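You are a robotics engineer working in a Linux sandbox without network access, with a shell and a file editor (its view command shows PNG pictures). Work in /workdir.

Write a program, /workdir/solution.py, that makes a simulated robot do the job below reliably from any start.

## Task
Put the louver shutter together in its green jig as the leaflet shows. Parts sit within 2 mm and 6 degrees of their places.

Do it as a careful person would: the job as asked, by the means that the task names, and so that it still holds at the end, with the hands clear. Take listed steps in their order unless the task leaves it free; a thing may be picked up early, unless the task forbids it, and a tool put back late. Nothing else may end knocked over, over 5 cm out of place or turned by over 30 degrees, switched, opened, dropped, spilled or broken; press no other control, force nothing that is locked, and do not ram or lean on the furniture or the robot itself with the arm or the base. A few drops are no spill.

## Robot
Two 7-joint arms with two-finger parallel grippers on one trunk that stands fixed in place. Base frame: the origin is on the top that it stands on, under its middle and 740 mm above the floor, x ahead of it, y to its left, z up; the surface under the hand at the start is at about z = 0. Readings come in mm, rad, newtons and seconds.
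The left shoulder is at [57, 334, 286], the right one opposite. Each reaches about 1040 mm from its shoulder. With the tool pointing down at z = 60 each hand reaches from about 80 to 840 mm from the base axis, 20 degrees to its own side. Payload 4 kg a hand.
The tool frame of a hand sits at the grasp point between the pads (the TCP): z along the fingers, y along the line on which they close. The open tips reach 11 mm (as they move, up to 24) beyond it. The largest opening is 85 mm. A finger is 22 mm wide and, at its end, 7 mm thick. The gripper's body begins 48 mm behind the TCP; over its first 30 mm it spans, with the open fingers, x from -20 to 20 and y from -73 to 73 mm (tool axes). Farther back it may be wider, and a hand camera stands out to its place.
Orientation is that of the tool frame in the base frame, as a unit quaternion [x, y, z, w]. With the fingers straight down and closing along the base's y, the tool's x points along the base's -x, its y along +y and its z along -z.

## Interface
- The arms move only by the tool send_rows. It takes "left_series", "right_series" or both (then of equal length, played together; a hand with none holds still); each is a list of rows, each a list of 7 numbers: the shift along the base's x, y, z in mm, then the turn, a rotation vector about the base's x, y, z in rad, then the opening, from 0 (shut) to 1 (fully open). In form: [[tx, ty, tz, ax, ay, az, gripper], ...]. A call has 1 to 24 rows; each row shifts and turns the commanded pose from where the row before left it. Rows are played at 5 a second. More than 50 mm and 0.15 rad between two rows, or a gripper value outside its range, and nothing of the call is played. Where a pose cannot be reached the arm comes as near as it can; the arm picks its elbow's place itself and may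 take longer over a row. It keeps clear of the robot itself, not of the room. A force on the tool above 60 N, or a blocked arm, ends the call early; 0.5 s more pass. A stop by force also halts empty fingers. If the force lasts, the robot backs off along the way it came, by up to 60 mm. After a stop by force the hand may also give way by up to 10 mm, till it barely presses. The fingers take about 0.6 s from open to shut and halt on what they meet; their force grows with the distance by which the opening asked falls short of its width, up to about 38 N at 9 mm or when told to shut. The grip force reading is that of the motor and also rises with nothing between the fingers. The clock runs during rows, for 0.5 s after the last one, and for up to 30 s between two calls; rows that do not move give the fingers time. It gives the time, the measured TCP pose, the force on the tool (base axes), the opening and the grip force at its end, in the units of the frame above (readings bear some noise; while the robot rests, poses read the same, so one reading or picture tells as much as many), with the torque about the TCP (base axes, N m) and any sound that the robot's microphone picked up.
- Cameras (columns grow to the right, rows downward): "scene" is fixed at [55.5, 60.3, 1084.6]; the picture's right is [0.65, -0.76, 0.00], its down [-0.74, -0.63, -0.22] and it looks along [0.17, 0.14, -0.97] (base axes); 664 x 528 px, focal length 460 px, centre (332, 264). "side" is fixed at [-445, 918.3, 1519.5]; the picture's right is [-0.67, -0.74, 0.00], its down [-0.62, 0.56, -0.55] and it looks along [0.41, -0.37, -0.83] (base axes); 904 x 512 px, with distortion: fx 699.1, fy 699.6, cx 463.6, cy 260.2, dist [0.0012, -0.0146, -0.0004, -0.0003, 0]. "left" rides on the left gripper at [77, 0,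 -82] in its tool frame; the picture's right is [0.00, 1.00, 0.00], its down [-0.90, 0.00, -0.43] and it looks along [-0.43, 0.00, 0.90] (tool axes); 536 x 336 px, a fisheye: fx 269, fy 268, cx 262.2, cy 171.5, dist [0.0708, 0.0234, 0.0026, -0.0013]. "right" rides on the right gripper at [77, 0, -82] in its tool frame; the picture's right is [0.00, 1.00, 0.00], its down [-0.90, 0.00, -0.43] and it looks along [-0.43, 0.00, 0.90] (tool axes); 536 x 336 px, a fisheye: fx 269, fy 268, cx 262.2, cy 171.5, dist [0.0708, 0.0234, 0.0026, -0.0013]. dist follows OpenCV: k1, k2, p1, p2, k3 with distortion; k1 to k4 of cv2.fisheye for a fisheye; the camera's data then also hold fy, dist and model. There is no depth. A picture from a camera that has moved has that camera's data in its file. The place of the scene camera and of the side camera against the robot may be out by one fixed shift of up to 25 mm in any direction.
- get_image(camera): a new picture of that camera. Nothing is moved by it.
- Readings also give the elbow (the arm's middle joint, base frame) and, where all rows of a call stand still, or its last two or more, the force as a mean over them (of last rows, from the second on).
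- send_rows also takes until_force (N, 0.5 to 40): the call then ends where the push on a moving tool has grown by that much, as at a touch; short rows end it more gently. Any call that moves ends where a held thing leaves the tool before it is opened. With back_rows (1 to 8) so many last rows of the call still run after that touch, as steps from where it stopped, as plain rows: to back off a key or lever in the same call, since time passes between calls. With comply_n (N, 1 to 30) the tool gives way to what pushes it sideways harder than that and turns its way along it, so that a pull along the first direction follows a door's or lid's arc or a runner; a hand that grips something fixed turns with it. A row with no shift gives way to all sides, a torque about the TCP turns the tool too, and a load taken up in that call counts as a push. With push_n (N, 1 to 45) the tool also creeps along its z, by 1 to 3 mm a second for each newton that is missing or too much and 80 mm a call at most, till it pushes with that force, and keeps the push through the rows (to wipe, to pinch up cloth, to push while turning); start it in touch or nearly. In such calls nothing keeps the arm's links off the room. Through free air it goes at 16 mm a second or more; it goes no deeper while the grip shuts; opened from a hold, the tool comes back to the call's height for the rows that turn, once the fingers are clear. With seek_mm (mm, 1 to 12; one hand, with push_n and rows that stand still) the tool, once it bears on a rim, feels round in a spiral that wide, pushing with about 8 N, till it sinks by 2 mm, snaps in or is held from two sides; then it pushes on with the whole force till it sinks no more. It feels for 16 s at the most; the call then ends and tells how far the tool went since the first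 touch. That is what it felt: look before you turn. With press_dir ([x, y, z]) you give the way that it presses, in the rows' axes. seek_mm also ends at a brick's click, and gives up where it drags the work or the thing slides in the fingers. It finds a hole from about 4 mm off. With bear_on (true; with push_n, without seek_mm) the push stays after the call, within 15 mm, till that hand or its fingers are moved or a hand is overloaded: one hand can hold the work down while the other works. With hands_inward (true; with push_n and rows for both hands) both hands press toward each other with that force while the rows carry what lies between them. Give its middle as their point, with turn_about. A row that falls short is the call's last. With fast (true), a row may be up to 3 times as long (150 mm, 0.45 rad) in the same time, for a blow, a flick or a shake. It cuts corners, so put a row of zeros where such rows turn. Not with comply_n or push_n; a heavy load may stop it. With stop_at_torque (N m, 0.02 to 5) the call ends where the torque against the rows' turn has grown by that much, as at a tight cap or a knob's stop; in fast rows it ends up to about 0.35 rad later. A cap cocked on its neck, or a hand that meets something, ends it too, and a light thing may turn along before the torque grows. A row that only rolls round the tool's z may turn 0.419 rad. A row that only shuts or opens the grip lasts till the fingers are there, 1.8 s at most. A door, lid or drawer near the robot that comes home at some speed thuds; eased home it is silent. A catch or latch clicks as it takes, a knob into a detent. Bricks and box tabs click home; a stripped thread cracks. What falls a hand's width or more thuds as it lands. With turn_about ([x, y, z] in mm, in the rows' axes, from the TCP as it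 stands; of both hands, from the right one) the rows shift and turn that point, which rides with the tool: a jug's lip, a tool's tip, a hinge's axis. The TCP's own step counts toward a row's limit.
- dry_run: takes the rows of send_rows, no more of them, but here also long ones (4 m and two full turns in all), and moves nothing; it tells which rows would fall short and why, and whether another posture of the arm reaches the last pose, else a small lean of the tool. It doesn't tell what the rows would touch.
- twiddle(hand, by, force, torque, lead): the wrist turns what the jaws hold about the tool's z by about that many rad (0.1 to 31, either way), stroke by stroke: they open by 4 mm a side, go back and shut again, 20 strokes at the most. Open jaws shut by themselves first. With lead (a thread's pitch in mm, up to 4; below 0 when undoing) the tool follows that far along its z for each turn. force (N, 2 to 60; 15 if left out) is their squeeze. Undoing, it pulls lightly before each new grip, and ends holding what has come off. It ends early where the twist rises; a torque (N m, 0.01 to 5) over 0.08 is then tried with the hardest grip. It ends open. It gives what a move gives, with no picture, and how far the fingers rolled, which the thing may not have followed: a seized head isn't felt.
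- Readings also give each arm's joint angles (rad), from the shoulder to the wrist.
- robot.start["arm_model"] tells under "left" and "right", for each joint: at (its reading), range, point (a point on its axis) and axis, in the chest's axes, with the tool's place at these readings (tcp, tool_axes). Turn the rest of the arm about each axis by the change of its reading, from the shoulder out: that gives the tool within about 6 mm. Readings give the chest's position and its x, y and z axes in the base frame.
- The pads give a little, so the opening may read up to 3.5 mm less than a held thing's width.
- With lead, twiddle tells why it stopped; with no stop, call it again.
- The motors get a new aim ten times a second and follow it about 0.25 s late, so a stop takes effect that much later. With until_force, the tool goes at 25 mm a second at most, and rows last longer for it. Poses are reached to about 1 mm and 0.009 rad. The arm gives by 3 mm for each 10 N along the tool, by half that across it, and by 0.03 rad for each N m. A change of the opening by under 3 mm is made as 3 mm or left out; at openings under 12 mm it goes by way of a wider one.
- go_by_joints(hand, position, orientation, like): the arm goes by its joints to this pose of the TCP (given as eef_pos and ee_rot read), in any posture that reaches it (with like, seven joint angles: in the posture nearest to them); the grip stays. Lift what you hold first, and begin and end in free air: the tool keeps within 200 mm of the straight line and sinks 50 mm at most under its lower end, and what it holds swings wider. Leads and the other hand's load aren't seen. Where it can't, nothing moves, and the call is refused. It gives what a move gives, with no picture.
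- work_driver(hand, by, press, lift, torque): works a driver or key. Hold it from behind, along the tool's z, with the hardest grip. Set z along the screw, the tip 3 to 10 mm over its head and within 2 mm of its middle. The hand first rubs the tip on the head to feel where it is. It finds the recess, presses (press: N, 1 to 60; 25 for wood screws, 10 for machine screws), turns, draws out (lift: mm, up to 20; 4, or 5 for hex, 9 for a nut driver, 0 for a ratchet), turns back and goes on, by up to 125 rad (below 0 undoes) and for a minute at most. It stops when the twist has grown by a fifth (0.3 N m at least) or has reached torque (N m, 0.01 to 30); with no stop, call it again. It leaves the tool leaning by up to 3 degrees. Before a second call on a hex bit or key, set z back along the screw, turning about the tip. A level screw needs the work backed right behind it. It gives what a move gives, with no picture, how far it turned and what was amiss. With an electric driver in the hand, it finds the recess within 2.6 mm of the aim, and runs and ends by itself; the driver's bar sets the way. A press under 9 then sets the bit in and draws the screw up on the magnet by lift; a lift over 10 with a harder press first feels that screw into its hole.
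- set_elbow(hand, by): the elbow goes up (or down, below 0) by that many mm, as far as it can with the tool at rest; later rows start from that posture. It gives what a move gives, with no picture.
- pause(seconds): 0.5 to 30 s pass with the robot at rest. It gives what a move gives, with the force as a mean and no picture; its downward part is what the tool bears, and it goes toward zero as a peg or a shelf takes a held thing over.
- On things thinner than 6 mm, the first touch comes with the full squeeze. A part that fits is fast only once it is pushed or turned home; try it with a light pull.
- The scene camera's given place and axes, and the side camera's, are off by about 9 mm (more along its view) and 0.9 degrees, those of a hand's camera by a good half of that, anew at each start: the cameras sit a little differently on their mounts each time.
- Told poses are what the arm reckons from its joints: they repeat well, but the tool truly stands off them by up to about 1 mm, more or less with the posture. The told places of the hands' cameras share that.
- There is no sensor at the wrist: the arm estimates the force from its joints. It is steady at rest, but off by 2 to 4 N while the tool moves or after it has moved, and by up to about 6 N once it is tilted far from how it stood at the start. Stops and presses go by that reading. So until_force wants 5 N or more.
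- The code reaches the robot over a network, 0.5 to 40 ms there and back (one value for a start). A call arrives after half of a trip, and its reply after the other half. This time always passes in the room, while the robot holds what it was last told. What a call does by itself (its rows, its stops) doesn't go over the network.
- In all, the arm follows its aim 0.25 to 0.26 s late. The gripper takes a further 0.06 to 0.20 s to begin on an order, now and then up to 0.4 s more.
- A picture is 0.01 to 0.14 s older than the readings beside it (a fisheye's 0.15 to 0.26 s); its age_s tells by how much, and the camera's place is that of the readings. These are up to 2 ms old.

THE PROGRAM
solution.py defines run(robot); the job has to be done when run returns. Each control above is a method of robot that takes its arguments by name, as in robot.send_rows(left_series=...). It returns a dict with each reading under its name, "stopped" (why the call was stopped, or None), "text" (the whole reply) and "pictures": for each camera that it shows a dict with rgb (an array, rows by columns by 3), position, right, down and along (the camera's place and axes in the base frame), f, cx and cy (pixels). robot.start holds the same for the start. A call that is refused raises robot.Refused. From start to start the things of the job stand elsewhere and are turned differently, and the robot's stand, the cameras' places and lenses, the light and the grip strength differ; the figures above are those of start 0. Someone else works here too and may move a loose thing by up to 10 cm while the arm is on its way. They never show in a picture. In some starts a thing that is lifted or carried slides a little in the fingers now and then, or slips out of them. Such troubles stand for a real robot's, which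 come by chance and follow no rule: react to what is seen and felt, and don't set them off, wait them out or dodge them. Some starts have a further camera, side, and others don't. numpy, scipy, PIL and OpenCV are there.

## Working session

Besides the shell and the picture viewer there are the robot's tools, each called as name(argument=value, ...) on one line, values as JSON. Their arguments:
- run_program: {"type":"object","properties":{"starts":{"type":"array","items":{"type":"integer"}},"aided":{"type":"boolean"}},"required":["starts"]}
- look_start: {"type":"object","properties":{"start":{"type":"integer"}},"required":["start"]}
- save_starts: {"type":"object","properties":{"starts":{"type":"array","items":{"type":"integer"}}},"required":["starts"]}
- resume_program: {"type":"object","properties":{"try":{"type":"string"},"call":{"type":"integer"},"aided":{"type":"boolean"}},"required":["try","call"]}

Start 0 reads:
t: 0.0
left_eef_pos: [412.4, 629.5, 276.0]
left_ee_rot: [0.0, 1.0, 0.001, 0.0]
left_ft_force: [0.0, 0.0, 0.0]
left_torque: [0.0, 0.0, 0.0]
left_width: 85.2
left_grip_force: 0.1
left_joint angles: [-0.59, 0.391, 0.171, 1.471, -0.066, 1.285, -2.375]
left_elbow: [191.2, 423.8, 674.0]
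right_eef_pos: [376.7, 7.0, 257.4]
right_ee_rot: [0.0, 1.0, 0.001, 0.001]
right_ft_force: [0.0, 0.0, 0.0]
right_torque: [0.0, 0.0, 0.0]
right_width: 85.2
right_grip_force: 0.0
right_joint angles: [0.806, 0.405, -0.01, 1.508, 0.005, 1.227, 2.325]
right_elbow: [179.1, -214.2, 673.0]
chest position: [-0.0, -0.0, 285.8]
chest axes: [[1.0, 0.0004, 0.0], [-0.0004, 1.0, 0.0], [0.0, 0.0, 1.0]]
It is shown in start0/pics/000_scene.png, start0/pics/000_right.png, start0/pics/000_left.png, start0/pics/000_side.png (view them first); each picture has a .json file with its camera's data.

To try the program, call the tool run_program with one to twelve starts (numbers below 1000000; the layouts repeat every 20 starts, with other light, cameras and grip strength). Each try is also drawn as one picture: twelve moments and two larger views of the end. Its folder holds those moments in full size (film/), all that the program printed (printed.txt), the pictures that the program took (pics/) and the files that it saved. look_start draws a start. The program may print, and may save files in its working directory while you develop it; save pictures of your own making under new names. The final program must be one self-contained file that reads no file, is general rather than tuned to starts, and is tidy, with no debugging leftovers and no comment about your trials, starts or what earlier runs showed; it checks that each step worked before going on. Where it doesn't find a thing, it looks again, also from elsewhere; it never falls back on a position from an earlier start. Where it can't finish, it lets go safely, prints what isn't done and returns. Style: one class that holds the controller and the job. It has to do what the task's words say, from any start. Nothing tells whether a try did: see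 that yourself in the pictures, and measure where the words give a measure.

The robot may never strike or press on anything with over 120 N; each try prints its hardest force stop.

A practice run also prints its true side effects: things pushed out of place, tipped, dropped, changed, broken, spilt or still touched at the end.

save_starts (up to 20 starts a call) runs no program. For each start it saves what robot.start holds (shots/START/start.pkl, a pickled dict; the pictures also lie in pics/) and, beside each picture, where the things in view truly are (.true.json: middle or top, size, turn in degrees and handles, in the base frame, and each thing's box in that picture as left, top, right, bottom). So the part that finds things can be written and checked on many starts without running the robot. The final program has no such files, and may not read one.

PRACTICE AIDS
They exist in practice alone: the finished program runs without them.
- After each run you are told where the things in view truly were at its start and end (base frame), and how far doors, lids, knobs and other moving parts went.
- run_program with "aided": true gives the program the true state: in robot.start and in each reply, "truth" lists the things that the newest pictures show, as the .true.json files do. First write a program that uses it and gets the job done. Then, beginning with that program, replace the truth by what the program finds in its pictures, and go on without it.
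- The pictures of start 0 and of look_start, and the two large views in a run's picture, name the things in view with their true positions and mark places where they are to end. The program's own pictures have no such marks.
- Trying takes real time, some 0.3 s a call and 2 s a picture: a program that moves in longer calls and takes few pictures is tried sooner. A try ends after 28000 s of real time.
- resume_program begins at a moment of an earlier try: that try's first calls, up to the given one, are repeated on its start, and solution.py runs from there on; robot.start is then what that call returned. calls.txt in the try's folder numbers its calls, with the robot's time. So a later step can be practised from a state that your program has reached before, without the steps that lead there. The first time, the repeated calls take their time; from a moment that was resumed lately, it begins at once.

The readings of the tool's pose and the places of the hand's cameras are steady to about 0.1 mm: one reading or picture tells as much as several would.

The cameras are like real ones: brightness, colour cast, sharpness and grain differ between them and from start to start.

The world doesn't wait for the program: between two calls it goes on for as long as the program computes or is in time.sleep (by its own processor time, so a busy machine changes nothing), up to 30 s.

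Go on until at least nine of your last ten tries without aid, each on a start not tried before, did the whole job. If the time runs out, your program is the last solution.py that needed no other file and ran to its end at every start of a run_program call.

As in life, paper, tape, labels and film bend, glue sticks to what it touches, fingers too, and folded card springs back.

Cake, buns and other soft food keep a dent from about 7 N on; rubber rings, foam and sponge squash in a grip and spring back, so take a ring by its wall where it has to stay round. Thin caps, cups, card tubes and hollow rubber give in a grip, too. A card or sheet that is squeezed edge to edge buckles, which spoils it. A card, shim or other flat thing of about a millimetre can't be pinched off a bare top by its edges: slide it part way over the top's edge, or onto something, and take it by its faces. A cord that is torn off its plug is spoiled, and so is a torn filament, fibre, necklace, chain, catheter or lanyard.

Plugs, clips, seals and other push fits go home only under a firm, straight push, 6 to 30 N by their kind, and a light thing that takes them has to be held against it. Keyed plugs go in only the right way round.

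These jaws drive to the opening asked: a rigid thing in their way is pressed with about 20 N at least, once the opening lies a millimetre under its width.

```bash
cd /workdir; ls -laR . | head -50; cat start0/pics/*.json; nproc; free -g; python3 -c "import cv2, scipy, numpy; print(cv2.__version__, scipy.__version__, numpy.__version__)"
```

```text
.:
total 16
drwxr-xr-x  4 agent agent 4096 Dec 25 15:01 .
drwxr-xr-x 22 root  root  4096 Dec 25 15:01 ..
drwxr-xr-x  2 agent agent 4096 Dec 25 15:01 pics
drwxr-xr-x  3 agent agent 4096 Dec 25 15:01 start0

./pics:
total 8
drwxr-xr-x 2 agent agent 4096 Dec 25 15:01 .
drwxr-xr-x 4 agent agent 4096 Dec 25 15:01 ..

./start0:
total 12
drwxr-xr-x 3 agent agent 4096 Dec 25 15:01 .
drwxr-xr-x 4 agent agent 4096 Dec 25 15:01 ..
drwxr-xr-x 2 agent agent 4096 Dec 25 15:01 pics

./start0/pics:
total 1792
drwxr-xr-x 2 agent agent   4096 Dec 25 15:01 .
drwxr-xr-x 3 agent agent   4096 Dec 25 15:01 ..
-rw-r--r-- 1 agent agent    267 Jan  1  1970 000_left.json
-rw-r--r-- 1 agent agent 249146 Jan  1  1970 000_left.png
-rw-r--r-- 1 agent agent    266 Jan  1  1970 000_right.json
-rw-r--r-- 1 agent agent 285589 Jan  1  1970 000_right.png
-rw-r--r-- 1 agent agent    192 Jan  1  1970 000_scene.json
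-rw-r--r-- 1 agent agent 514352 Jan  1  1970 000_scene.png
-rw-r--r-- 1 agent agent    278 Jan  1  1970 000_side.json
-rw-r--r-- 1 agent agent 756283 Jan  1  1970 000_side.png
{"position": [335.7, 629.5, 358.1], "right": [0.001, 1.0, 0.0041], "down": [0.9027, -0.0026, 0.4302], "along": [0.4302, 0.0033, -0.9027], "f": 269.0, "cx": 262.2, "cy": 171.5, "fy": 268.0, "dist": [0.0708, 0.0234, 0.0026, -0.0013], "model": "fisheye", "age_s": 0.183}{"position": [300.0, 7.1, 338.0], "right": [0.0009, 1.0, 0.0037], "down": [0.9025, -0.0023, 0.4306], "along": [0.4306, 0.0029, -0.9025], "f": 269.0, "cx": 262.2, "cy": 171.5, "fy": 268.0, "dist": [0.0708, 0.0234, 0.0026, -0.0013], "model": "fisheye", "age_s": 0.237}{"position": [55.5, 60.3, 1084.6], "right": [0.65, -0.7599, 0.0], "down": [-0.7408, -0.6337, -0.2226], "along": [0.1692, 0.1447, -0.9749], "f": 459.8, "cx": 332.0, "cy": 264.0, "age_s": 0.117}{"position": [-445.0, 918.3, 1519.5], "right": [-0.6671, -0.7449, 0.0], "down": [-0.6202, 0.5554, -0.5539], "along": [0.4127, -0.3695, -0.8326], "f": 699.1, "cx": 463.6, "cy": 260.2, "fy": 699.6, "dist": [0.0012, -0.0146, -0.0004, -0.0003, 0], "model": "radial", "age_s": 0.103}2
               total        used        free      shared  buff/cache   available
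Mem:               3           0           3           0           0           3
Swap:              0           0           0
4.12.0 1.16.1 2.3.5
```

View /workdir/start0/pics/000_scene.png

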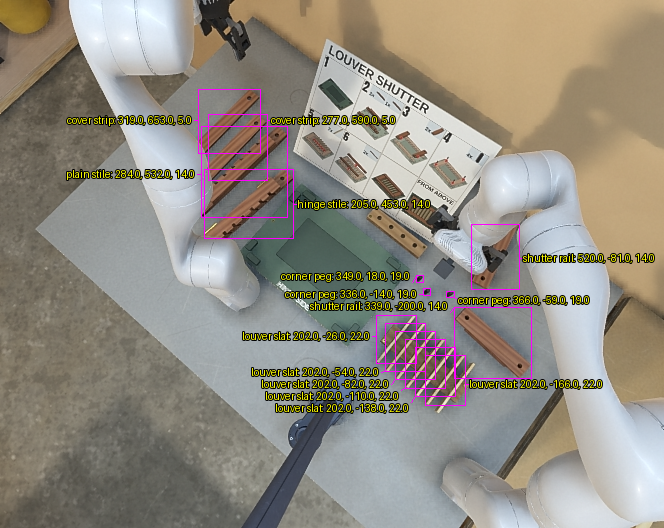

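View /workdir/start0/pics/000_right.png

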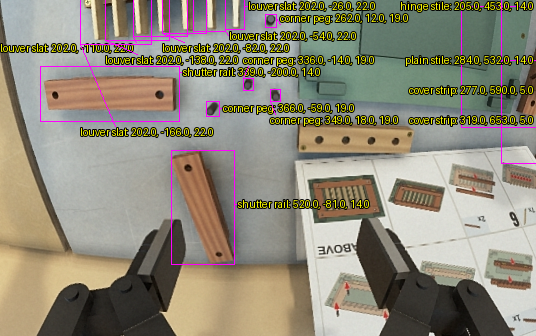

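View /workdir/start0/pics/000_left.png

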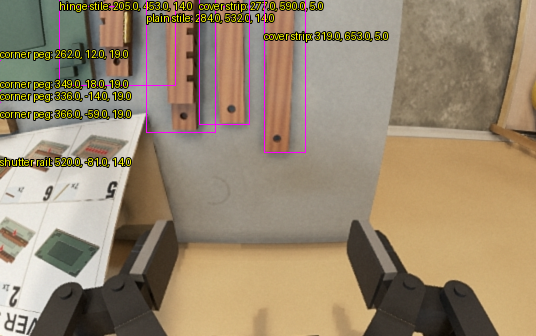

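View /workdir/start0/pics/000_side.png

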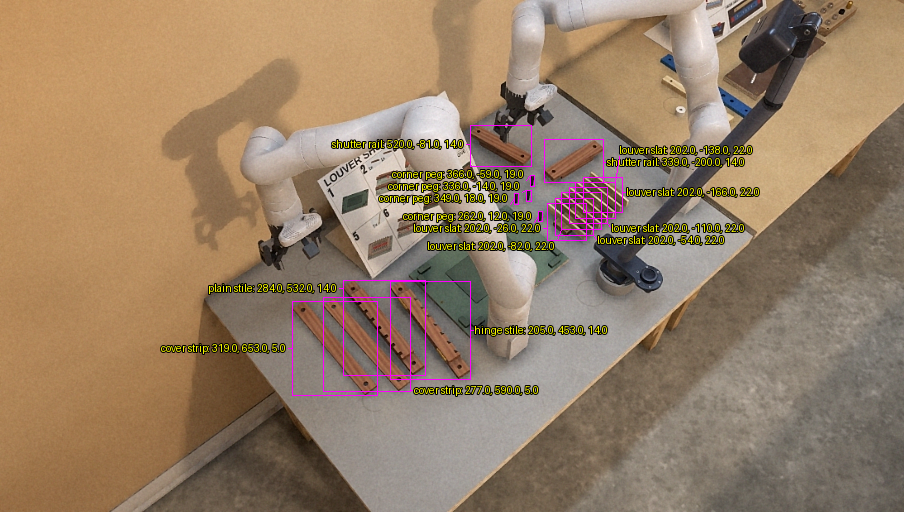

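save_starts(starts=[0,1,2,3,4,5,6,7,8,9,10,11,12,13,14,15,16,17,18,19])

```text
shots/0: start.pkl, pics/000_scene.true.json, pics/000_right.true.json, pics/000_left.true.json, pics/000_side.true.json
shots/1: start.pkl, pics/000_scene.true.json, pics/000_right.true.json, pics/000_left.true.json, pics/000_side.true.json
shots/2: start.pkl, pics/000_scene.true.json, pics/000_right.true.json, pics/000_left.true.json, pics/000_side.true.json
shots/3: start.pkl, pics/000_scene.true.json, pics/000_right.true.json, pics/000_left.true.json, pics/000_side.true.json
shots/4: start.pkl, pics/000_scene.true.json, pics/000_right.true.json, pics/000_left.true.json, pics/000_side.true.json
shots/5: start.pkl, pics/000_scene.true.json, pics/000_right.true.json, pics/000_left.true.json, pics/000_side.true.json
shots/6: start.pkl, pics/000_scene.true.json, pics/000_right.true.json, pics/000_left.true.json, pics/000_side.true.json
shots/7: start.pkl, pics/000_scene.true.json, pics/000_right.true.json, pics/000_left.true.json, pics/000_side.true.json
shots/8: start.pkl, pics/000_scene.true.json, pics/000_right.true.json, pics/000_left.true.json, pics/000_side.true.json
shots/9: start.pkl, pics/000_scene.true.json, pics/000_right.true.json, pics/000_left.true.json, pics/000_side.true.json
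shots/10: start.pkl, pics/000_scene.true.json, pics/000_right.true.json, pics/000_left.true.json, pics/000_side.true.json
shots/11: start.pkl, pics/000_scene.true.json, pics/000_right.true.json, pics/000_left.true.json, pics/000_side.true.json
shots/12: start.pkl, pics/000_scene.true.json, pics/000_right.true.json, pics/000_left.true.json, pics/000_side.true.json
shots/13: start.pkl, pics/000_scene.true.json, pics/000_right.true.json, pics/000_left.true.json, pics/000_side.true.json
shots/14: start.pkl, pics/000_scene.true.json, pics/000_right.true.json, pics/000_left.true.json, pics/000_side.true.json
shots/15: start.pkl, pics/000_scene.true.json, pics/000_right.true.json, pics/000_left.true.json, pics/000_side.true.json
shots/16: start.pkl, pics/000_scene.true.json, pics/000_right.true.json, pics/000_left.true.json, pics/000_side.true.json
shots/17: start.pkl, pics/000_scene.true.json, pics/000_right.true.json, pics/000_left.true.json, pics/000_side.true.json
shots/18: start.pkl, pics/000_scene.true.json, pics/000_right.true.json, pics/000_left.true.json, pics/000_side.true.json
shots/19: start.pkl, pics/000_scene.true.json, pics/000_right.true.json, pics/000_left.true.json, pics/000_side.true.json
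```

look_start(start=1)

```text
t: 0.0
left_eef_pos: [457.6, 348.3, 310.2]
left_ee_rot: [-0.001, 1.0, -0.001, 0.001]
left_ft_force: [0.0, 0.0, 0.0]
left_torque: [0.0, 0.0, 0.0]
left_width: 85.0
left_grip_force: 0.0
left_joint angles: [2.166, -0.785, 1.393, 1.623, 0.775, 1.656, 2.382]
left_elbow: [233.1, 567.2, 587.9]
right_eef_pos: [374.5, -37.1, 299.3]
right_ee_rot: [0.0, 1.0, 0.0, 0.0]
right_ft_force: [0.0, 0.0, 0.0]
right_torque: [0.0, 0.0, 0.0]
right_width: 85.0
right_grip_force: 0.1
right_joint angles: [0.665, 0.307, -0.112, 1.518, 0.035, 1.318, 2.361]
right_elbow: [163.0, -256.0, 687.0]
chest position: [-0.0, 0.0, 285.9]
chest axes: [[1.0, 0.0, 0.0], [0.0, 1.0, 0.0], [0.0, 0.0, 1.0]]
pictures: runs/002_start1/pics/000_scene.png, runs/002_start1/pics/000_right.png, runs/002_start1/pics/000_left.png, runs/002_start1/pics/000_side.png
```

```bash
cd /workdir; ls -R shots/0 runs; cat shots/0/pics/000_scene.true.json; echo; python3 -c "
import pickle
d=pickle.load(open('shots/0/start.pkl','rb'))
for k,v in d.items():
    if k=='pictures':
        for c,p in v.items(): print(c,{a:(b if a!='rgb' else b.shape) for a,b in p.items()})
    else: print(k,repr(v))
"
```

```text
runs:
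002_start1

runs/002_start1:
pics

runs/002_start1/pics:
000_left.json
000_left.png
000_right.json
000_right.png
000_scene.json
000_scene.png
000_side.json
000_side.png

shots/0:
pics
start.pkl

shots/0/pics:
000_left.json
000_left.png
000_left.true.json
000_right.json
000_right.png
000_right.true.json
000_scene.json
000_scene.png
000_scene.true.json
000_side.json
000_side.png
000_side.true.json
{"time_s": 0.0, "things": [{"name": "hinge stile", "centre": [205.0, 453.0, 14.0], "size": [300.0, 40.0, 28.0], "yaw": 174.0, "tilt": 0, "foot_top_z": [0.0, 28.0], "box": [204, 169, 293, 238]}, {"name": "plain stile", "centre": [284.0, 532.0, 14.0], "size": [300.0, 34.0, 28.0], "yaw": 177.0, "tilt": 0, "foot_top_z": [0.0, 28.0], "box": [201, 126, 287, 217]}, {"name": "shutter rail", "centre": [339.0, -200.0, 14.0], "size": [40.0, 190.0, 28.0], "yaw": 176.0, "tilt": 0, "foot_top_z": [0.0, 28.0], "box": [454, 307, 531, 378]}, {"name": "cover strip", "centre": [277.0, 590.0, 5.0], "size": [300.0, 34.0, 9.0], "yaw": 0.0, "tilt": 0, "foot_top_z": [0.0, 9.0], "box": [208, 114, 267, 180]}, {"name": "shutter rail", "centre": [520.0, -81.0, 14.0], "size": [40.0, 190.0, 28.0], "yaw": -79.0, "tilt": 0, "foot_top_z": [0.0, 28.0], "box": [471, 224, 519, 289]}, {"name": "cover strip", "centre": [319.0, 653.0, 5.0], "size": [300.0, 34.0, 9.0], "yaw": 0.0, "tilt": 0, "foot_top_z": [0.0, 9.0], "box": [198, 89, 260, 153]}, {"name": "corner peg", "centre": [336.0, -14.0, 19.0], "size": [10.0, 10.0, 38.0], "yaw": 83.0, "tilt": 0, "foot_top_z": [0.0, 38.0], "box": [423, 288, 430, 295]}, {"name": "corner peg", "centre": [262.0, 12.0, 19.0], "size": [10.0, 10.0, 38.0], "yaw": 154.0, "tilt": 0, "foot_top_z": [0.0, 38.0]}, {"name": "corner peg", "centre": [366.0, -59.0, 19.0], "size": [10.0, 10.0, 38.0],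 "yaw": 104.0, "tilt": 0, "foot_top_z": [0.0, 38.0], "box": [446, 291, 454, 297]}, {"name": "corner peg", "centre": [349.0, 18.0, 19.0], "size": [10.0, 10.0, 38.0], "yaw": -73.0, "tilt": 0, "foot_top_z": [0.0, 38.0], "box": [416, 275, 423, 282]}, {"name": "louver slat", "centre": [202.0, -26.0, 22.0], "size": [26.0, 137.0, 6.0], "yaw": -90.0, "tilt": 90, "foot_top_z": [9.0, 35.0], "box": [376, 315, 416, 363]}, {"name": "louver slat", "centre": [202.0, -54.0, 22.0], "size": [26.0, 137.0, 6.0], "yaw": -90.0, "tilt": 90, "foot_top_z": [9.0, 35.0], "box": [385, 323, 425, 371]}, {"name": "louver slat", "centre": [202.0, -82.0, 22.0], "size": [26.0, 137.0, 6.0], "yaw": -90.0, "tilt": 90, "foot_top_z": [9.0, 35.0], "box": [395, 331, 435, 379]}, {"name": "louver slat", "centre": [202.0, -110.0, 22.0], "size": [26.0, 137.0, 6.0], "yaw": -90.0, "tilt": 90, "foot_top_z": [9.0, 35.0], "box": [405, 339, 445, 388]}, {"name": "louver slat", "centre": [202.0, -138.0, 22.0], "size": [26.0, 137.0, 6.0], "yaw": -90.0, "tilt": 90, "foot_top_z": [9.0, 35.0], "box": [415, 347, 455, 396]}, {"name": "louver slat", "centre": [202.0, -166.0, 22.0], "size": [26.0, 137.0, 6.0], "yaw": -90.0, "tilt": 90, "foot_top_z": [9.0, 35.0], "box": [425, 355, 465, 405]}]}
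stopped None
text 't: 0.0\nleft_eef_pos: [412.4, 629.5, 276.0]\nleft_ee_rot: [0.0, 1.0, 0.001, 0.0]\nleft_ft_force: [0.0, 0.0, 0.0]\nleft_torque: [0.0, 0.0, 0.0]\nleft_width: 85.2\nleft_grip_force: 0.1\nleft_joint angles: [-0.59, 0.391, 0.171, 1.471, -0.066, 1.285, -2.375]\nleft_elbow: [191.2, 423.8, 674.0]\nright_eef_pos: [376.7, 7.0, 257.4]\nright_ee_rot: [0.0, 1.0, 0.001, 0.001]\nright_ft_force: [0.0, 0.0, 0.0]\nright_torque: [0.0, 0.0, 0.0]\nright_width: 85.2\nright_grip_force: 0.0\nright_joint angles: [0.806, 0.405, -0.01, 1.508, 0.005, 1.227, 2.325]\nright_elbow: [179.1, -214.2, 673.0]\nchest position: [-0.0, -0.0, 285.8]\nchest axes: [[1.0, 0.0004, 0.0], [-0.0004, 1.0, 0.0], [0.0, 0.0, 1.0]]'
t 0.0
left_eef_pos [412.4, 629.5, 276.0]
left_ee_rot [0.0, 1.0, 0.001, 0.0]
left_ft_force [0.0, 0.0, 0.0]
left_torque [0.0, 0.0, 0.0]
left_width 85.2
left_grip_force 0.1
left_joint angles [-0.59, 0.391, 0.171, 1.471, -0.066, 1.285, -2.375]
left_elbow [191.2, 423.8, 674.0]
right_eef_pos [376.7, 7.0, 257.4]
right_ee_rot [0.0, 1.0, 0.001, 0.001]
right_ft_force [0.0, 0.0, 0.0]
right_torque [0.0, 0.0, 0.0]
right_width 85.2
right_grip_force 0.0
right_joint angles [0.806, 0.405, -0.01, 1.508, 0.005, 1.227, 2.325]
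right_elbow [179.1, -214.2, 673.0]
chest position [-0.0, -0.0, 285.8]
chest axes [[1.0, 0.0004, 0.0], [-0.0004, 1.0, 0.0], [0.0, 0.0, 1.0]]
scene {'position': array([  55.5,   60.3, 1084.6]), 'right': array([ 0.65  , -0.7599,  0.    ]), 'down': array([-0.7408, -0.6337, -0.2226]), 'along': array([ 0.1692,  0.1447, -0.9749]), 'f': 459.8, 'cx': 332.0, 'cy': 264.0, 'age_s': 0.117, 'rgb': (528, 664, 3)}
right {'position': array([300. ,   7.1, 338. ]), 'right': array([9.0e-04, 1.0e+00, 3.7e-03]), 'down': array([ 0.9025, -0.0023,  0.4306]), 'along': array([ 0.4306,  0.0029, -0.9025]), 'f': 269.0, 'cx': 262.2, 'cy': 171.5, 'fy': 268.0, 'dist': array([ 0.0708,  0.0234,  0.0026, -0.0013]), 'model': 'fisheye', 'age_s': 0.237, 'rgb': (336, 536, 3)}
left {'position': array([335.7, 629.5, 358.1]), 'right': array([0.001 , 1.    , 0.0041]), 'down': array([ 0.9027, -0.0026,  0.4302]), 'along': array([ 0.4302,  0.0033, -0.9027]), 'f': 269.0, 'cx': 262.2, 'cy': 171.5, 'fy': 268.0, 'dist': array([ 0.0708,  0.0234,  0.0026, -0.0013]), 'model': 'fisheye', 'age_s': 0.183, 'rgb': (336, 536, 3)}
side {'position': array([-445. ,  918.3, 1519.5]), 'right': array([-0.6671, -0.7449,  0.    ]), 'down': array([-0.6202,  0.5554, -0.5539]), 'along': array([ 0.4127, -0.3695, -0.8326]), 'f': 699.1, 'cx': 463.6, 'cy': 260.2, 'fy': 699.6, 'dist': array([ 0.0012, -0.0146, -0.0004, -0.0003,  0.    ]), 'model': 'radial', 'age_s': 0.103, 'rgb': (512, 904, 3)}
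arm_model {'left': {'at': [-0.58975, 0.3906, 0.17139, 1.47079, -0.06667, 1.28439, -2.37469], 'range': [[-3.05433, 3.05433], [-2.19911, 2.19911], [-3.05433, 3.05433], [0.03491, 2.53073], [-3.05433, 3.05433], [-2.04204, 2.04204], [-3.05433, 3.05433]], 'point': [[60.0, 330.0, -128.3], [57.0, 334.5, 0.0], [120.0, 384.3, 194.6], [190.9, 424.2, 388.7], [339.2, 558.4, 329.7], [412.5, 628.9, 300.0], [412.7, 629.1, 132.5]], 'axis': [[0.0, 0.0, -1.0], [-0.5561, 0.8311, 0.0], [0.3164, 0.2117, 0.9247], [-0.679, 0.7312, 0.0649], [0.6907, 0.6663, -0.281], [-0.6941, 0.7199, 0.001], [0.0005, 0.0018, -1.0]], 'slides': [False, False, False, False, False, False, False], 'tcp': [412.8, 629.3, -9.5], 'tool_axes': [[-1.0, -0.0002, -0.0005], [-0.0002, 1.0, 0.0018], [0.0005, 0.0018, -1.0]]}, 'right': {'at': [0.80564, 0.40492, -0.01117, 1.50884, 0.00454, 1.22627, 2.32443], 'range': [[-3.05433, 3.05433], [-2.19911, 2.19911], [-3.05433, 3.05433], [0.03491, 2.53073], [-3.05433, 3.05433], [-2.04204, 2.04204], [-3.05433, 3.05433]], 'point': [[60.0, -330.0, -128.3], [63.9, -333.7, 0.0], [125.9, -278.4, 193.4], [178.7, -214.2, 386.8], [308.3, -66.7, 316.7], [376.4, 6.2, 281.1], [376.4, 6.6, 113.6]], 'axis': [[0.0, 0.0, 1.0], [-0.7212, 0.6927, 0.0], [-0.2729, -0.2842, -0.9191], [-0.7283, 0.6852, 0.0044], [-0.6442, -0.6869, 0.3363], [-0.7294, 0.6841, 0.0002], [-0.0009, -0.0013, 1.0]], 'slides': [False, False, False, False, False, False, False], 'tcp': [376.6, 6.7, -28.4], 'tool_axes': [[-1.0, -0.0002, -0.0009], [-0.0002, 1.0, 0.0013], [0.0009, 0.0013, -1.0]]}}
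```

View /workdir/runs/002_start1/pics/000_scene.png

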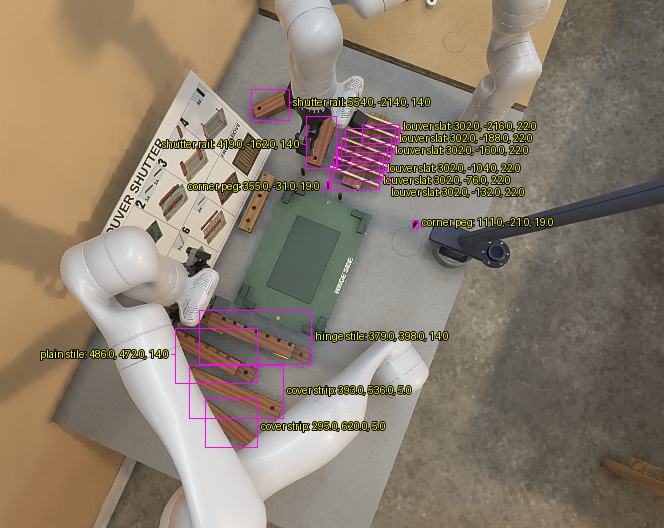

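```bash
cd /workdir; mkdir -p v; cat > mont.py <<'E'
import sys, cv2, numpy as np
def mont(files, out, cols, scale=1.0):
    ims=[]
    for f in files:
        im=cv2.imread(f) if isinstance(f,str) else f
        if scale!=1: im=cv2.resize(im,None,fx=scale,fy=scale,interpolation=cv2.INTER_AREA if scale<1 else cv2.INTER_CUBIC)
        ims.append(im)
    h=max(i.shape[0] for i in ims); w=max(i.shape[1] for i in ims)
    rows=(len(ims)+cols-1)//cols
    M=np.zeros((rows*h,cols*w,3),np.uint8)
    for k,i in enumerate(ims):
        r,c=divmod(k,cols); M[r*h:r*h+i.shape[0],c*w:c*w+i.shape[1]]=i
    cv2.imwrite(out,M)
if __name__=='__main__':
    mont(sys.argv[4:],sys.argv[1],int(sys.argv[2]),float(sys.argv[3]))
E
python3 mont.py v/a.jpg 3 1 shots/{2,3,4,5,6,7}/pics/000_scene.png
python3 - <<'E'
import json,glob,pickle
for s in range(20):
    th={}
    for f in glob.glob(f'shots/{s}/pics/*.true.json'):
        for t in json.load(open(f))['things']:
            th[(t['name'],tuple(t['centre']))]=t
    d=pickle.load(open(f'shots/{s}/start.pkl','rb'))
    print('==',s,d['left_eef_pos'],d['right_eef_pos'],d['chest position'], [a['point'][0] for a in d['arm_model'].values()], d['pictures']['scene']['position'])
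    for k in sorted(th):
        t=th[k]
        print('  ',t['name'],t['centre'],t['size'],t['yaw'],t['tilt'],end=';' if 'slat' in t['name'] or 'peg' in t['name'] else '\n') if s<3 else None
    from collections import Counter
    print(Counter((k[0],tuple(th[k]['size'])) for k in th))
E
```

```text
== 0 [412.4, 629.5, 276.0] [376.7, 7.0, 257.4] [-0.0, -0.0, 285.8] [[60.0, 330.0, -128.3], [60.0, -330.0, -128.3]] [  55.5   60.3 1084.6]
   corner peg [262.0, 12.0, 19.0] [10.0, 10.0, 38.0] 154.0 0;   corner peg [336.0, -14.0, 19.0] [10.0, 10.0, 38.0] 83.0 0;   corner peg [349.0, 18.0, 19.0] [10.0, 10.0, 38.0] -73.0 0;   corner peg [366.0, -59.0, 19.0] [10.0, 10.0, 38.0] 104.0 0;   cover strip [277.0, 590.0, 5.0] [300.0, 34.0, 9.0] 0.0 0
   cover strip [319.0, 653.0, 5.0] [300.0, 34.0, 9.0] 0.0 0
   hinge stile [205.0, 453.0, 14.0] [300.0, 40.0, 28.0] 174.0 0
   louver slat [202.0, -166.0, 22.0] [26.0, 137.0, 6.0] -90.0 90;   louver slat [202.0, -138.0, 22.0] [26.0, 137.0, 6.0] -90.0 90;   louver slat [202.0, -110.0, 22.0] [26.0, 137.0, 6.0] -90.0 90;   louver slat [202.0, -82.0, 22.0] [26.0, 137.0, 6.0] -90.0 90;   louver slat [202.0, -54.0, 22.0] [26.0, 137.0, 6.0] -90.0 90;   louver slat [202.0, -26.0, 22.0] [26.0, 137.0, 6.0] -90.0 90;   plain stile [284.0, 532.0, 14.0] [300.0, 34.0, 28.0] 177.0 0
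   shutter rail [339.0, -200.0, 14.0] [40.0, 190.0, 28.0] 176.0 0
   shutter rail [520.0, -81.0, 14.0] [40.0, 190.0, 28.0] -79.0 0
Counter({('louver slat', (26.0, 137.0, 6.0)): 6, ('corner peg', (10.0, 10.0, 38.0)): 4, ('shutter rail', (40.0, 190.0, 28.0)): 2, ('cover strip', (300.0, 34.0, 9.0)): 2, ('hinge stile', (300.0, 40.0, 28.0)): 1, ('plain stile', (300.0, 34.0, 28.0)): 1})
== 1 [457.6, 348.3, 310.2] [374.5, -37.1, 299.3] [-0.0, 0.0, 285.9] [[60.0, 330.0, -128.3], [60.0, -330.0, -128.3]] [ 169.3  334.1 1150.9]
   corner peg [111.0, -21.0, 19.0] [10.0, 10.0, 38.0] 143.0 0;   corner peg [315.0, -16.0, 19.0] [10.0, 10.0, 38.0] 136.0 0;   corner peg [355.0, -31.0, 19.0] [10.0, 10.0, 38.0] -152.0 0;   corner peg [430.0, -40.0, 19.0] [10.0, 10.0, 38.0] -44.0 0;   cover strip [295.0, 620.0, 5.0] [300.0, 34.0, 9.0] 168.0 0
   cover strip [393.0, 536.0, 5.0] [300.0, 34.0, 9.0] 1.0 0
   hinge stile [379.0, 398.0, 14.0] [300.0, 40.0, 28.0] -178.0 0
   louver slat [302.0, -216.0, 22.0] [26.0, 137.0, 6.0] -90.0 90;   louver slat [302.0, -188.0, 22.0] [26.0, 137.0, 6.0] -90.0 90;   louver slat [302.0, -160.0, 22.0] [26.0, 137.0, 6.0] -90.0 90;   louver slat [302.0, -132.0, 22.0] [26.0, 137.0, 6.0] -90.0 90;   louver slat [302.0, -104.0, 22.0] [26.0, 137.0, 6.0] -90.0 90;   louver slat [302.0, -76.0, 22.0] [26.0, 137.0, 6.0] -90.0 90;   plain stile [486.0, 472.0, 14.0] [300.0, 34.0, 28.0] -4.0 0
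   shutter rail [419.0, -162.0, 14.0] [40.0, 190.0, 28.0] 4.0 0
   shutter rail [554.0, -214.0, 14.0] [40.0, 190.0, 28.0] 139.0 0
Counter({('louver slat', (26.0, 137.0, 6.0)): 6, ('corner peg', (10.0, 10.0, 38.0)): 4, ('shutter rail', (40.0, 190.0, 28.0)): 2, ('cover strip', (300.0, 34.0, 9.0)): 2, ('hinge stile', (300.0, 40.0, 28.0)): 1, ('plain stile', (300.0, 34.0, 28.0)): 1})
== 2 [437.5, 140.5, 340.6] [427.4, -169.1, 318.2] [-0.1, 0.1, 285.7] [[60.0, 330.0, -128.3], [60.0, -330.0, -128.3]] [  48.4   15.9 1143.8]
   corner peg [210.0, -32.0, 19.0] [10.0, 10.0, 38.0] -62.0 0;   corner peg [465.0, 94.0, 19.0] [10.0, 10.0, 38.0] -44.0 0;   corner peg [482.0, -95.0, 19.0] [10.0, 10.0, 38.0] -34.0 0;   corner peg [489.0, -180.0, 19.0] [10.0, 10.0, 38.0] 100.0 0;   cover strip [324.0, 499.0, 5.0] [300.0, 34.0, 9.0] -173.0 0
   cover strip [333.0, 390.0, 5.0] [300.0, 34.0, 9.0] 2.0 0
   hinge stile [336.0, 249.0, 14.0] [300.0, 40.0, 28.0] -173.0 0
   louver slat [302.0, -366.0, 22.0] [26.0, 137.0, 6.0] -90.0 90;   louver slat [302.0, -338.0, 22.0] [26.0, 137.0, 6.0] -90.0 90;   louver slat [302.0, -310.0, 22.0] [26.0, 137.0, 6.0] -90.0 90;   louver slat [302.0, -282.0, 22.0] [26.0, 137.0, 6.0] -90.0 90;   louver slat [302.0, -254.0, 22.0] [26.0, 137.0, 6.0] -90.0 90;   louver slat [302.0, -226.0, 22.0] [26.0, 137.0, 6.0] -90.0 90;   plain stile [392.0, 334.0, 14.0] [300.0, 34.0, 28.0] 179.0 0
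   shutter rail [425.0, -277.0, 14.0] [40.0, 190.0, 28.0] -3.0 0
   shutter rail [544.0, -366.0, 14.0] [40.0, 190.0, 28.0] -153.0 0
Counter({('louver slat', (26.0, 137.0, 6.0)): 6, ('corner peg', (10.0, 10.0, 38.0)): 4, ('shutter rail', (40.0, 190.0, 28.0)): 2, ('cover strip', (300.0, 34.0, 9.0)): 2, ('hinge stile', (300.0, 40.0, 28.0)): 1, ('plain stile', (300.0, 34.0, 28.0)): 1})
== 3 [496.3, 220.5, 250.1] [487.5, -240.9, 293.4] [0.2, 0.1, 285.7] [[60.0, 330.0, -128.3], [60.0, -330.0, -128.3]] [  57.7   99.2 1099.2]
Counter({('louver slat', (26.0, 137.0, 6.0)): 6, ('corner peg', (10.0, 10.0, 38.0)): 4, ('shutter rail', (40.0, 190.0, 28.0)): 2, ('cover strip', (300.0, 34.0, 9.0)): 2, ('hinge stile', (300.0, 40.0, 28.0)): 1, ('plain stile', (300.0, 34.0, 28.0)): 1})
== 4 [403.7, 220.6, 322.9] [446.9, -109.0, 253.9] [0.1, 0.1, 286.1] [[60.0, 330.0, -128.3], [60.0, -330.0, -128.3]] [  18.3   44.1 1139. ]
Counter({('louver slat', (26.0, 137.0, 6.0)): 6, ('corner peg', (10.0, 10.0, 38.0)): 4, ('shutter rail', (40.0, 190.0, 28.0)): 2, ('cover strip', (300.0, 34.0, 9.0)): 2, ('hinge stile', (300.0, 40.0, 28.0)): 1, ('plain stile', (300.0, 34.0, 28.0)): 1})
== 5 [518.6, 413.2, 313.8] [455.6, -62.5, 261.1] [0.2, -0.1, 285.7] [[60.0, 330.0, -128.3], [60.0, -330.0, -128.3]] [ 287.1  243.4 1556.7]
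Counter({('louver slat', (26.0, 137.0, 6.0)): 6, ('corner peg', (10.0, 10.0, 38.0)): 4, ('shutter rail', (40.0, 190.0, 28.0)): 2, ('cover strip', (300.0, 34.0, 9.0)): 2, ('hinge stile', (300.0, 40.0, 28.0)): 1, ('plain stile', (300.0, 34.0, 28.0)): 1})
== 6 [441.5, 128.8, 310.2] [413.0, -202.3, 336.8] [-0.1, 0.0, 286.0] [[60.0, 330.0, -128.3], [60.0, -330.0, -128.3]] [   6.1 -113.3 1104.6]
Counter({('louver slat', (26.0, 137.0, 6.0)): 6, ('corner peg', (10.0, 10.0, 38.0)): 4, ('shutter rail', (40.0, 190.0, 28.0)): 2, ('cover strip', (300.0, 34.0, 9.0)): 2, ('hinge stile', (300.0, 40.0, 28.0)): 1, ('plain stile', (300.0, 34.0, 28.0)): 1})
== 7 [443.7, 120.3, 277.8] [456.5, -293.9, 255.4] [-0.1, 0.1, 285.7] [[60.0, 330.0, -128.3], [60.0, -330.0, -128.3]] [  93.   -91.9 1116.6]
Counter({('louver slat', (26.0, 137.0, 6.0)): 6, ('corner peg', (10.0, 10.0, 38.0)): 4, ('shutter rail', (40.0, 190.0, 28.0)): 2, ('cover strip', (300.0, 34.0, 9.0)): 2, ('hinge stile', (300.0, 40.0, 28.0)): 1, ('plain stile', (300.0, 34.0, 28.0)): 1})
== 8 [439.7, 133.9, 293.0] [513.9, -264.4, 260.5] [0.0, 0.2, 285.9] [[60.0, 330.0, -128.3], [60.0, -330.0, -128.3]] [ -52.1   34.8 1076.6]
Counter({('louver slat', (26.0, 137.0, 6.0)): 6, ('corner peg', (10.0, 10.0, 38.0)): 4, ('shutter rail', (40.0, 190.0, 28.0)): 2, ('cover strip', (300.0, 34.0, 9.0)): 2, ('hinge stile', (300.0, 40.0, 28.0)): 1, ('plain stile', (300.0, 34.0, 28.0)): 1})
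== 9 [444.8, 433.5, 241.4] [375.7, 3.8, 243.0] [-0.1, 0.0, 285.8] [[60.0, 330.0, -128.3], [60.0, -330.0, -128.3]] [ 452.5  -98.5 1452.7]
Counter({('louver slat', (26.0, 137.0, 6.0)): 6, ('corner peg', (10.0, 10.0, 38.0)): 4, ('shutter rail', (40.0, 190.0, 28.0)): 2, ('cover strip', (300.0, 34.0, 9.0)): 2, ('hinge stile', (300.0, 40.0, 28.0)): 1, ('plain stile', (300.0, 34.0, 28.0)): 1})
== 10 [478.9, 257.2, 267.1] [449.4, -98.1, 293.4] [0.1, 0.1, 285.9] [[60.0, 330.0, -128.3], [60.0, -330.0, -128.3]] [  47.8  -94.9 1104.2]
Counter({('louver slat', (26.0, 137.0, 6.0)): 6, ('corner peg', (10.0, 10.0, 38.0)): 4, ('shutter rail', (40.0, 190.0, 28.0)): 2, ('cover strip', (300.0, 34.0, 9.0)): 2, ('hinge stile', (300.0, 40.0, 28.0)): 1, ('plain stile', (300.0, 34.0, 28.0)): 1})
== 11 [537.5, 80.6, 305.4] [470.9, -366.7, 307.3] [-0.1, 0.0, 285.8] [[60.0, 330.0, -128.3], [60.0, -330.0, -128.3]] [ 324.7  105.2 1191. ]
Counter({('louver slat', (26.0, 137.0, 6.0)): 6, ('corner peg', (10.0, 10.0, 38.0)): 4, ('shutter rail', (40.0, 190.0, 28.0)): 2, ('cover strip', (300.0, 34.0, 9.0)): 2, ('hinge stile', (300.0, 40.0, 28.0)): 1, ('plain stile', (300.0, 34.0, 28.0)): 1})
== 12 [397.3, 485.1, 316.6] [376.4, 1.4, 290.6] [-0.1, 0.1, 286.0] [[60.0, 330.0, -128.3], [60.0, -330.0, -128.3]] [ 408.1  568.8 1071.9]
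Counter({('louver slat', (26.0, 137.0, 6.0)): 6, ('corner peg', (10.0, 10.0, 38.0)): 4, ('shutter rail', (40.0, 190.0, 28.0)): 2, ('cover strip', (300.0, 34.0, 9.0)): 2, ('hinge stile', (300.0, 40.0, 28.0)): 1, ('plain stile', (300.0, 34.0, 28.0)): 1})
== 13 [433.4, 153.5, 333.5] [427.7, -169.0, 315.5] [-0.1, 0.1, 285.8] [[60.0, 330.0, -128.3], [60.0, -330.0, -128.3]] [ 430.8 -333.9 1511.3]
Counter({('louver slat', (26.0, 137.0, 6.0)): 6, ('corner peg', (10.0, 10.0, 38.0)): 4, ('shutter rail', (40.0, 190.0, 28.0)): 2, ('cover strip', (300.0, 34.0, 9.0)): 2, ('hinge stile', (300.0, 40.0, 28.0)): 1, ('plain stile', (300.0, 34.0, 28.0)): 1})
== 14 [460.6, 289.1, 299.8] [504.2, -201.9, 291.0] [0.2, -0.0, 285.8] [[60.0, 330.0, -128.3], [60.0, -330.0, -128.3]] [   2.6    2.6 1152.8]
Counter({('louver slat', (26.0, 137.0, 6.0)): 6, ('corner peg', (10.0, 10.0, 38.0)): 4, ('shutter rail', (40.0, 190.0, 28.0)): 2, ('cover strip', (300.0, 34.0, 9.0)): 2, ('hinge stile', (300.0, 40.0, 28.0)): 1, ('plain stile', (300.0, 34.0, 28.0)): 1})
== 15 [451.4, 85.9, 322.8] [459.8, -289.3, 279.7] [0.1, 0.0, 285.6] [[60.0, 330.0, -128.3], [60.0, -330.0, -128.3]] [  79.1 -251.7 1123.4]
Counter({('louver slat', (26.0, 137.0, 6.0)): 6, ('corner peg', (10.0, 10.0, 38.0)): 4, ('shutter rail', (40.0, 190.0, 28.0)): 2, ('cover strip', (300.0, 34.0, 9.0)): 2, ('hinge stile', (300.0, 40.0, 28.0)): 1, ('plain stile', (300.0, 34.0, 28.0)): 1})
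== 16 [433.0, 155.1, 311.5] [508.7, -191.6, 248.1] [0.2, -0.1, 285.7] [[60.0, 330.0, -128.3], [60.0, -330.0, -128.3]] [  20.2  -76.3 1144.8]
Counter({('louver slat', (26.0, 137.0, 6.0)): 6, ('corner peg', (10.0, 10.0, 38.0)): 4, ('shutter rail', (40.0, 190.0, 28.0)): 2, ('cover strip', (300.0, 34.0, 9.0)): 2, ('hinge stile', (300.0, 40.0, 28.0)): 1, ('plain stile', (300.0, 34.0, 28.0)): 1})
== 17 [440.0, 131.9, 263.3] [430.9, -161.7, 346.6] [0.1, 0.1, 285.7] [[60.0, 330.0, -128.3], [60.0, -330.0, -128.3]] [ -51.7  172.8 1136.2]
Counter({('louver slat', (26.0, 137.0, 6.0)): 6, ('corner peg', (10.0, 10.0, 38.0)): 4, ('shutter rail', (40.0, 190.0, 28.0)): 2, ('cover strip', (300.0, 34.0, 9.0)): 2, ('hinge stile', (300.0, 40.0, 28.0)): 1, ('plain stile', (300.0, 34.0, 28.0)): 1})
== 18 [431.2, 160.7, 247.7] [458.7, -293.1, 326.3] [-0.1, 0.0, 285.8] [[60.0, 330.0, -128.3], [60.0, -330.0, -128.3]] [ -16.2  103.9 1061. ]
Counter({('louver slat', (26.0, 137.0, 6.0)): 6, ('corner peg', (10.0, 10.0, 38.0)): 4, ('shutter rail', (40.0, 190.0, 28.0)): 2, ('cover strip', (300.0, 34.0, 9.0)): 2, ('hinge stile', (300.0, 40.0, 28.0)): 1, ('plain stile', (300.0, 34.0, 28.0)): 1})
== 19 [498.0, 217.2, 275.5] [490.1, -235.4, 267.7] [0.1, 0.1, 285.5] [[60.0, 330.0, -128.3], [60.0, -330.0, -128.3]] [  30.1 -156.4 1102.1]
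Counter({('louver slat', (26.0, 137.0, 6.0)): 6, ('corner peg', (10.0, 10.0, 38.0)): 4, ('shutter rail', (40.0, 190.0, 28.0)): 2, ('cover strip', (300.0, 34.0, 9.0)): 2, ('hinge stile', (300.0, 40.0, 28.0)): 1, ('plain stile', (300.0, 34.0, 28.0)): 1})
```

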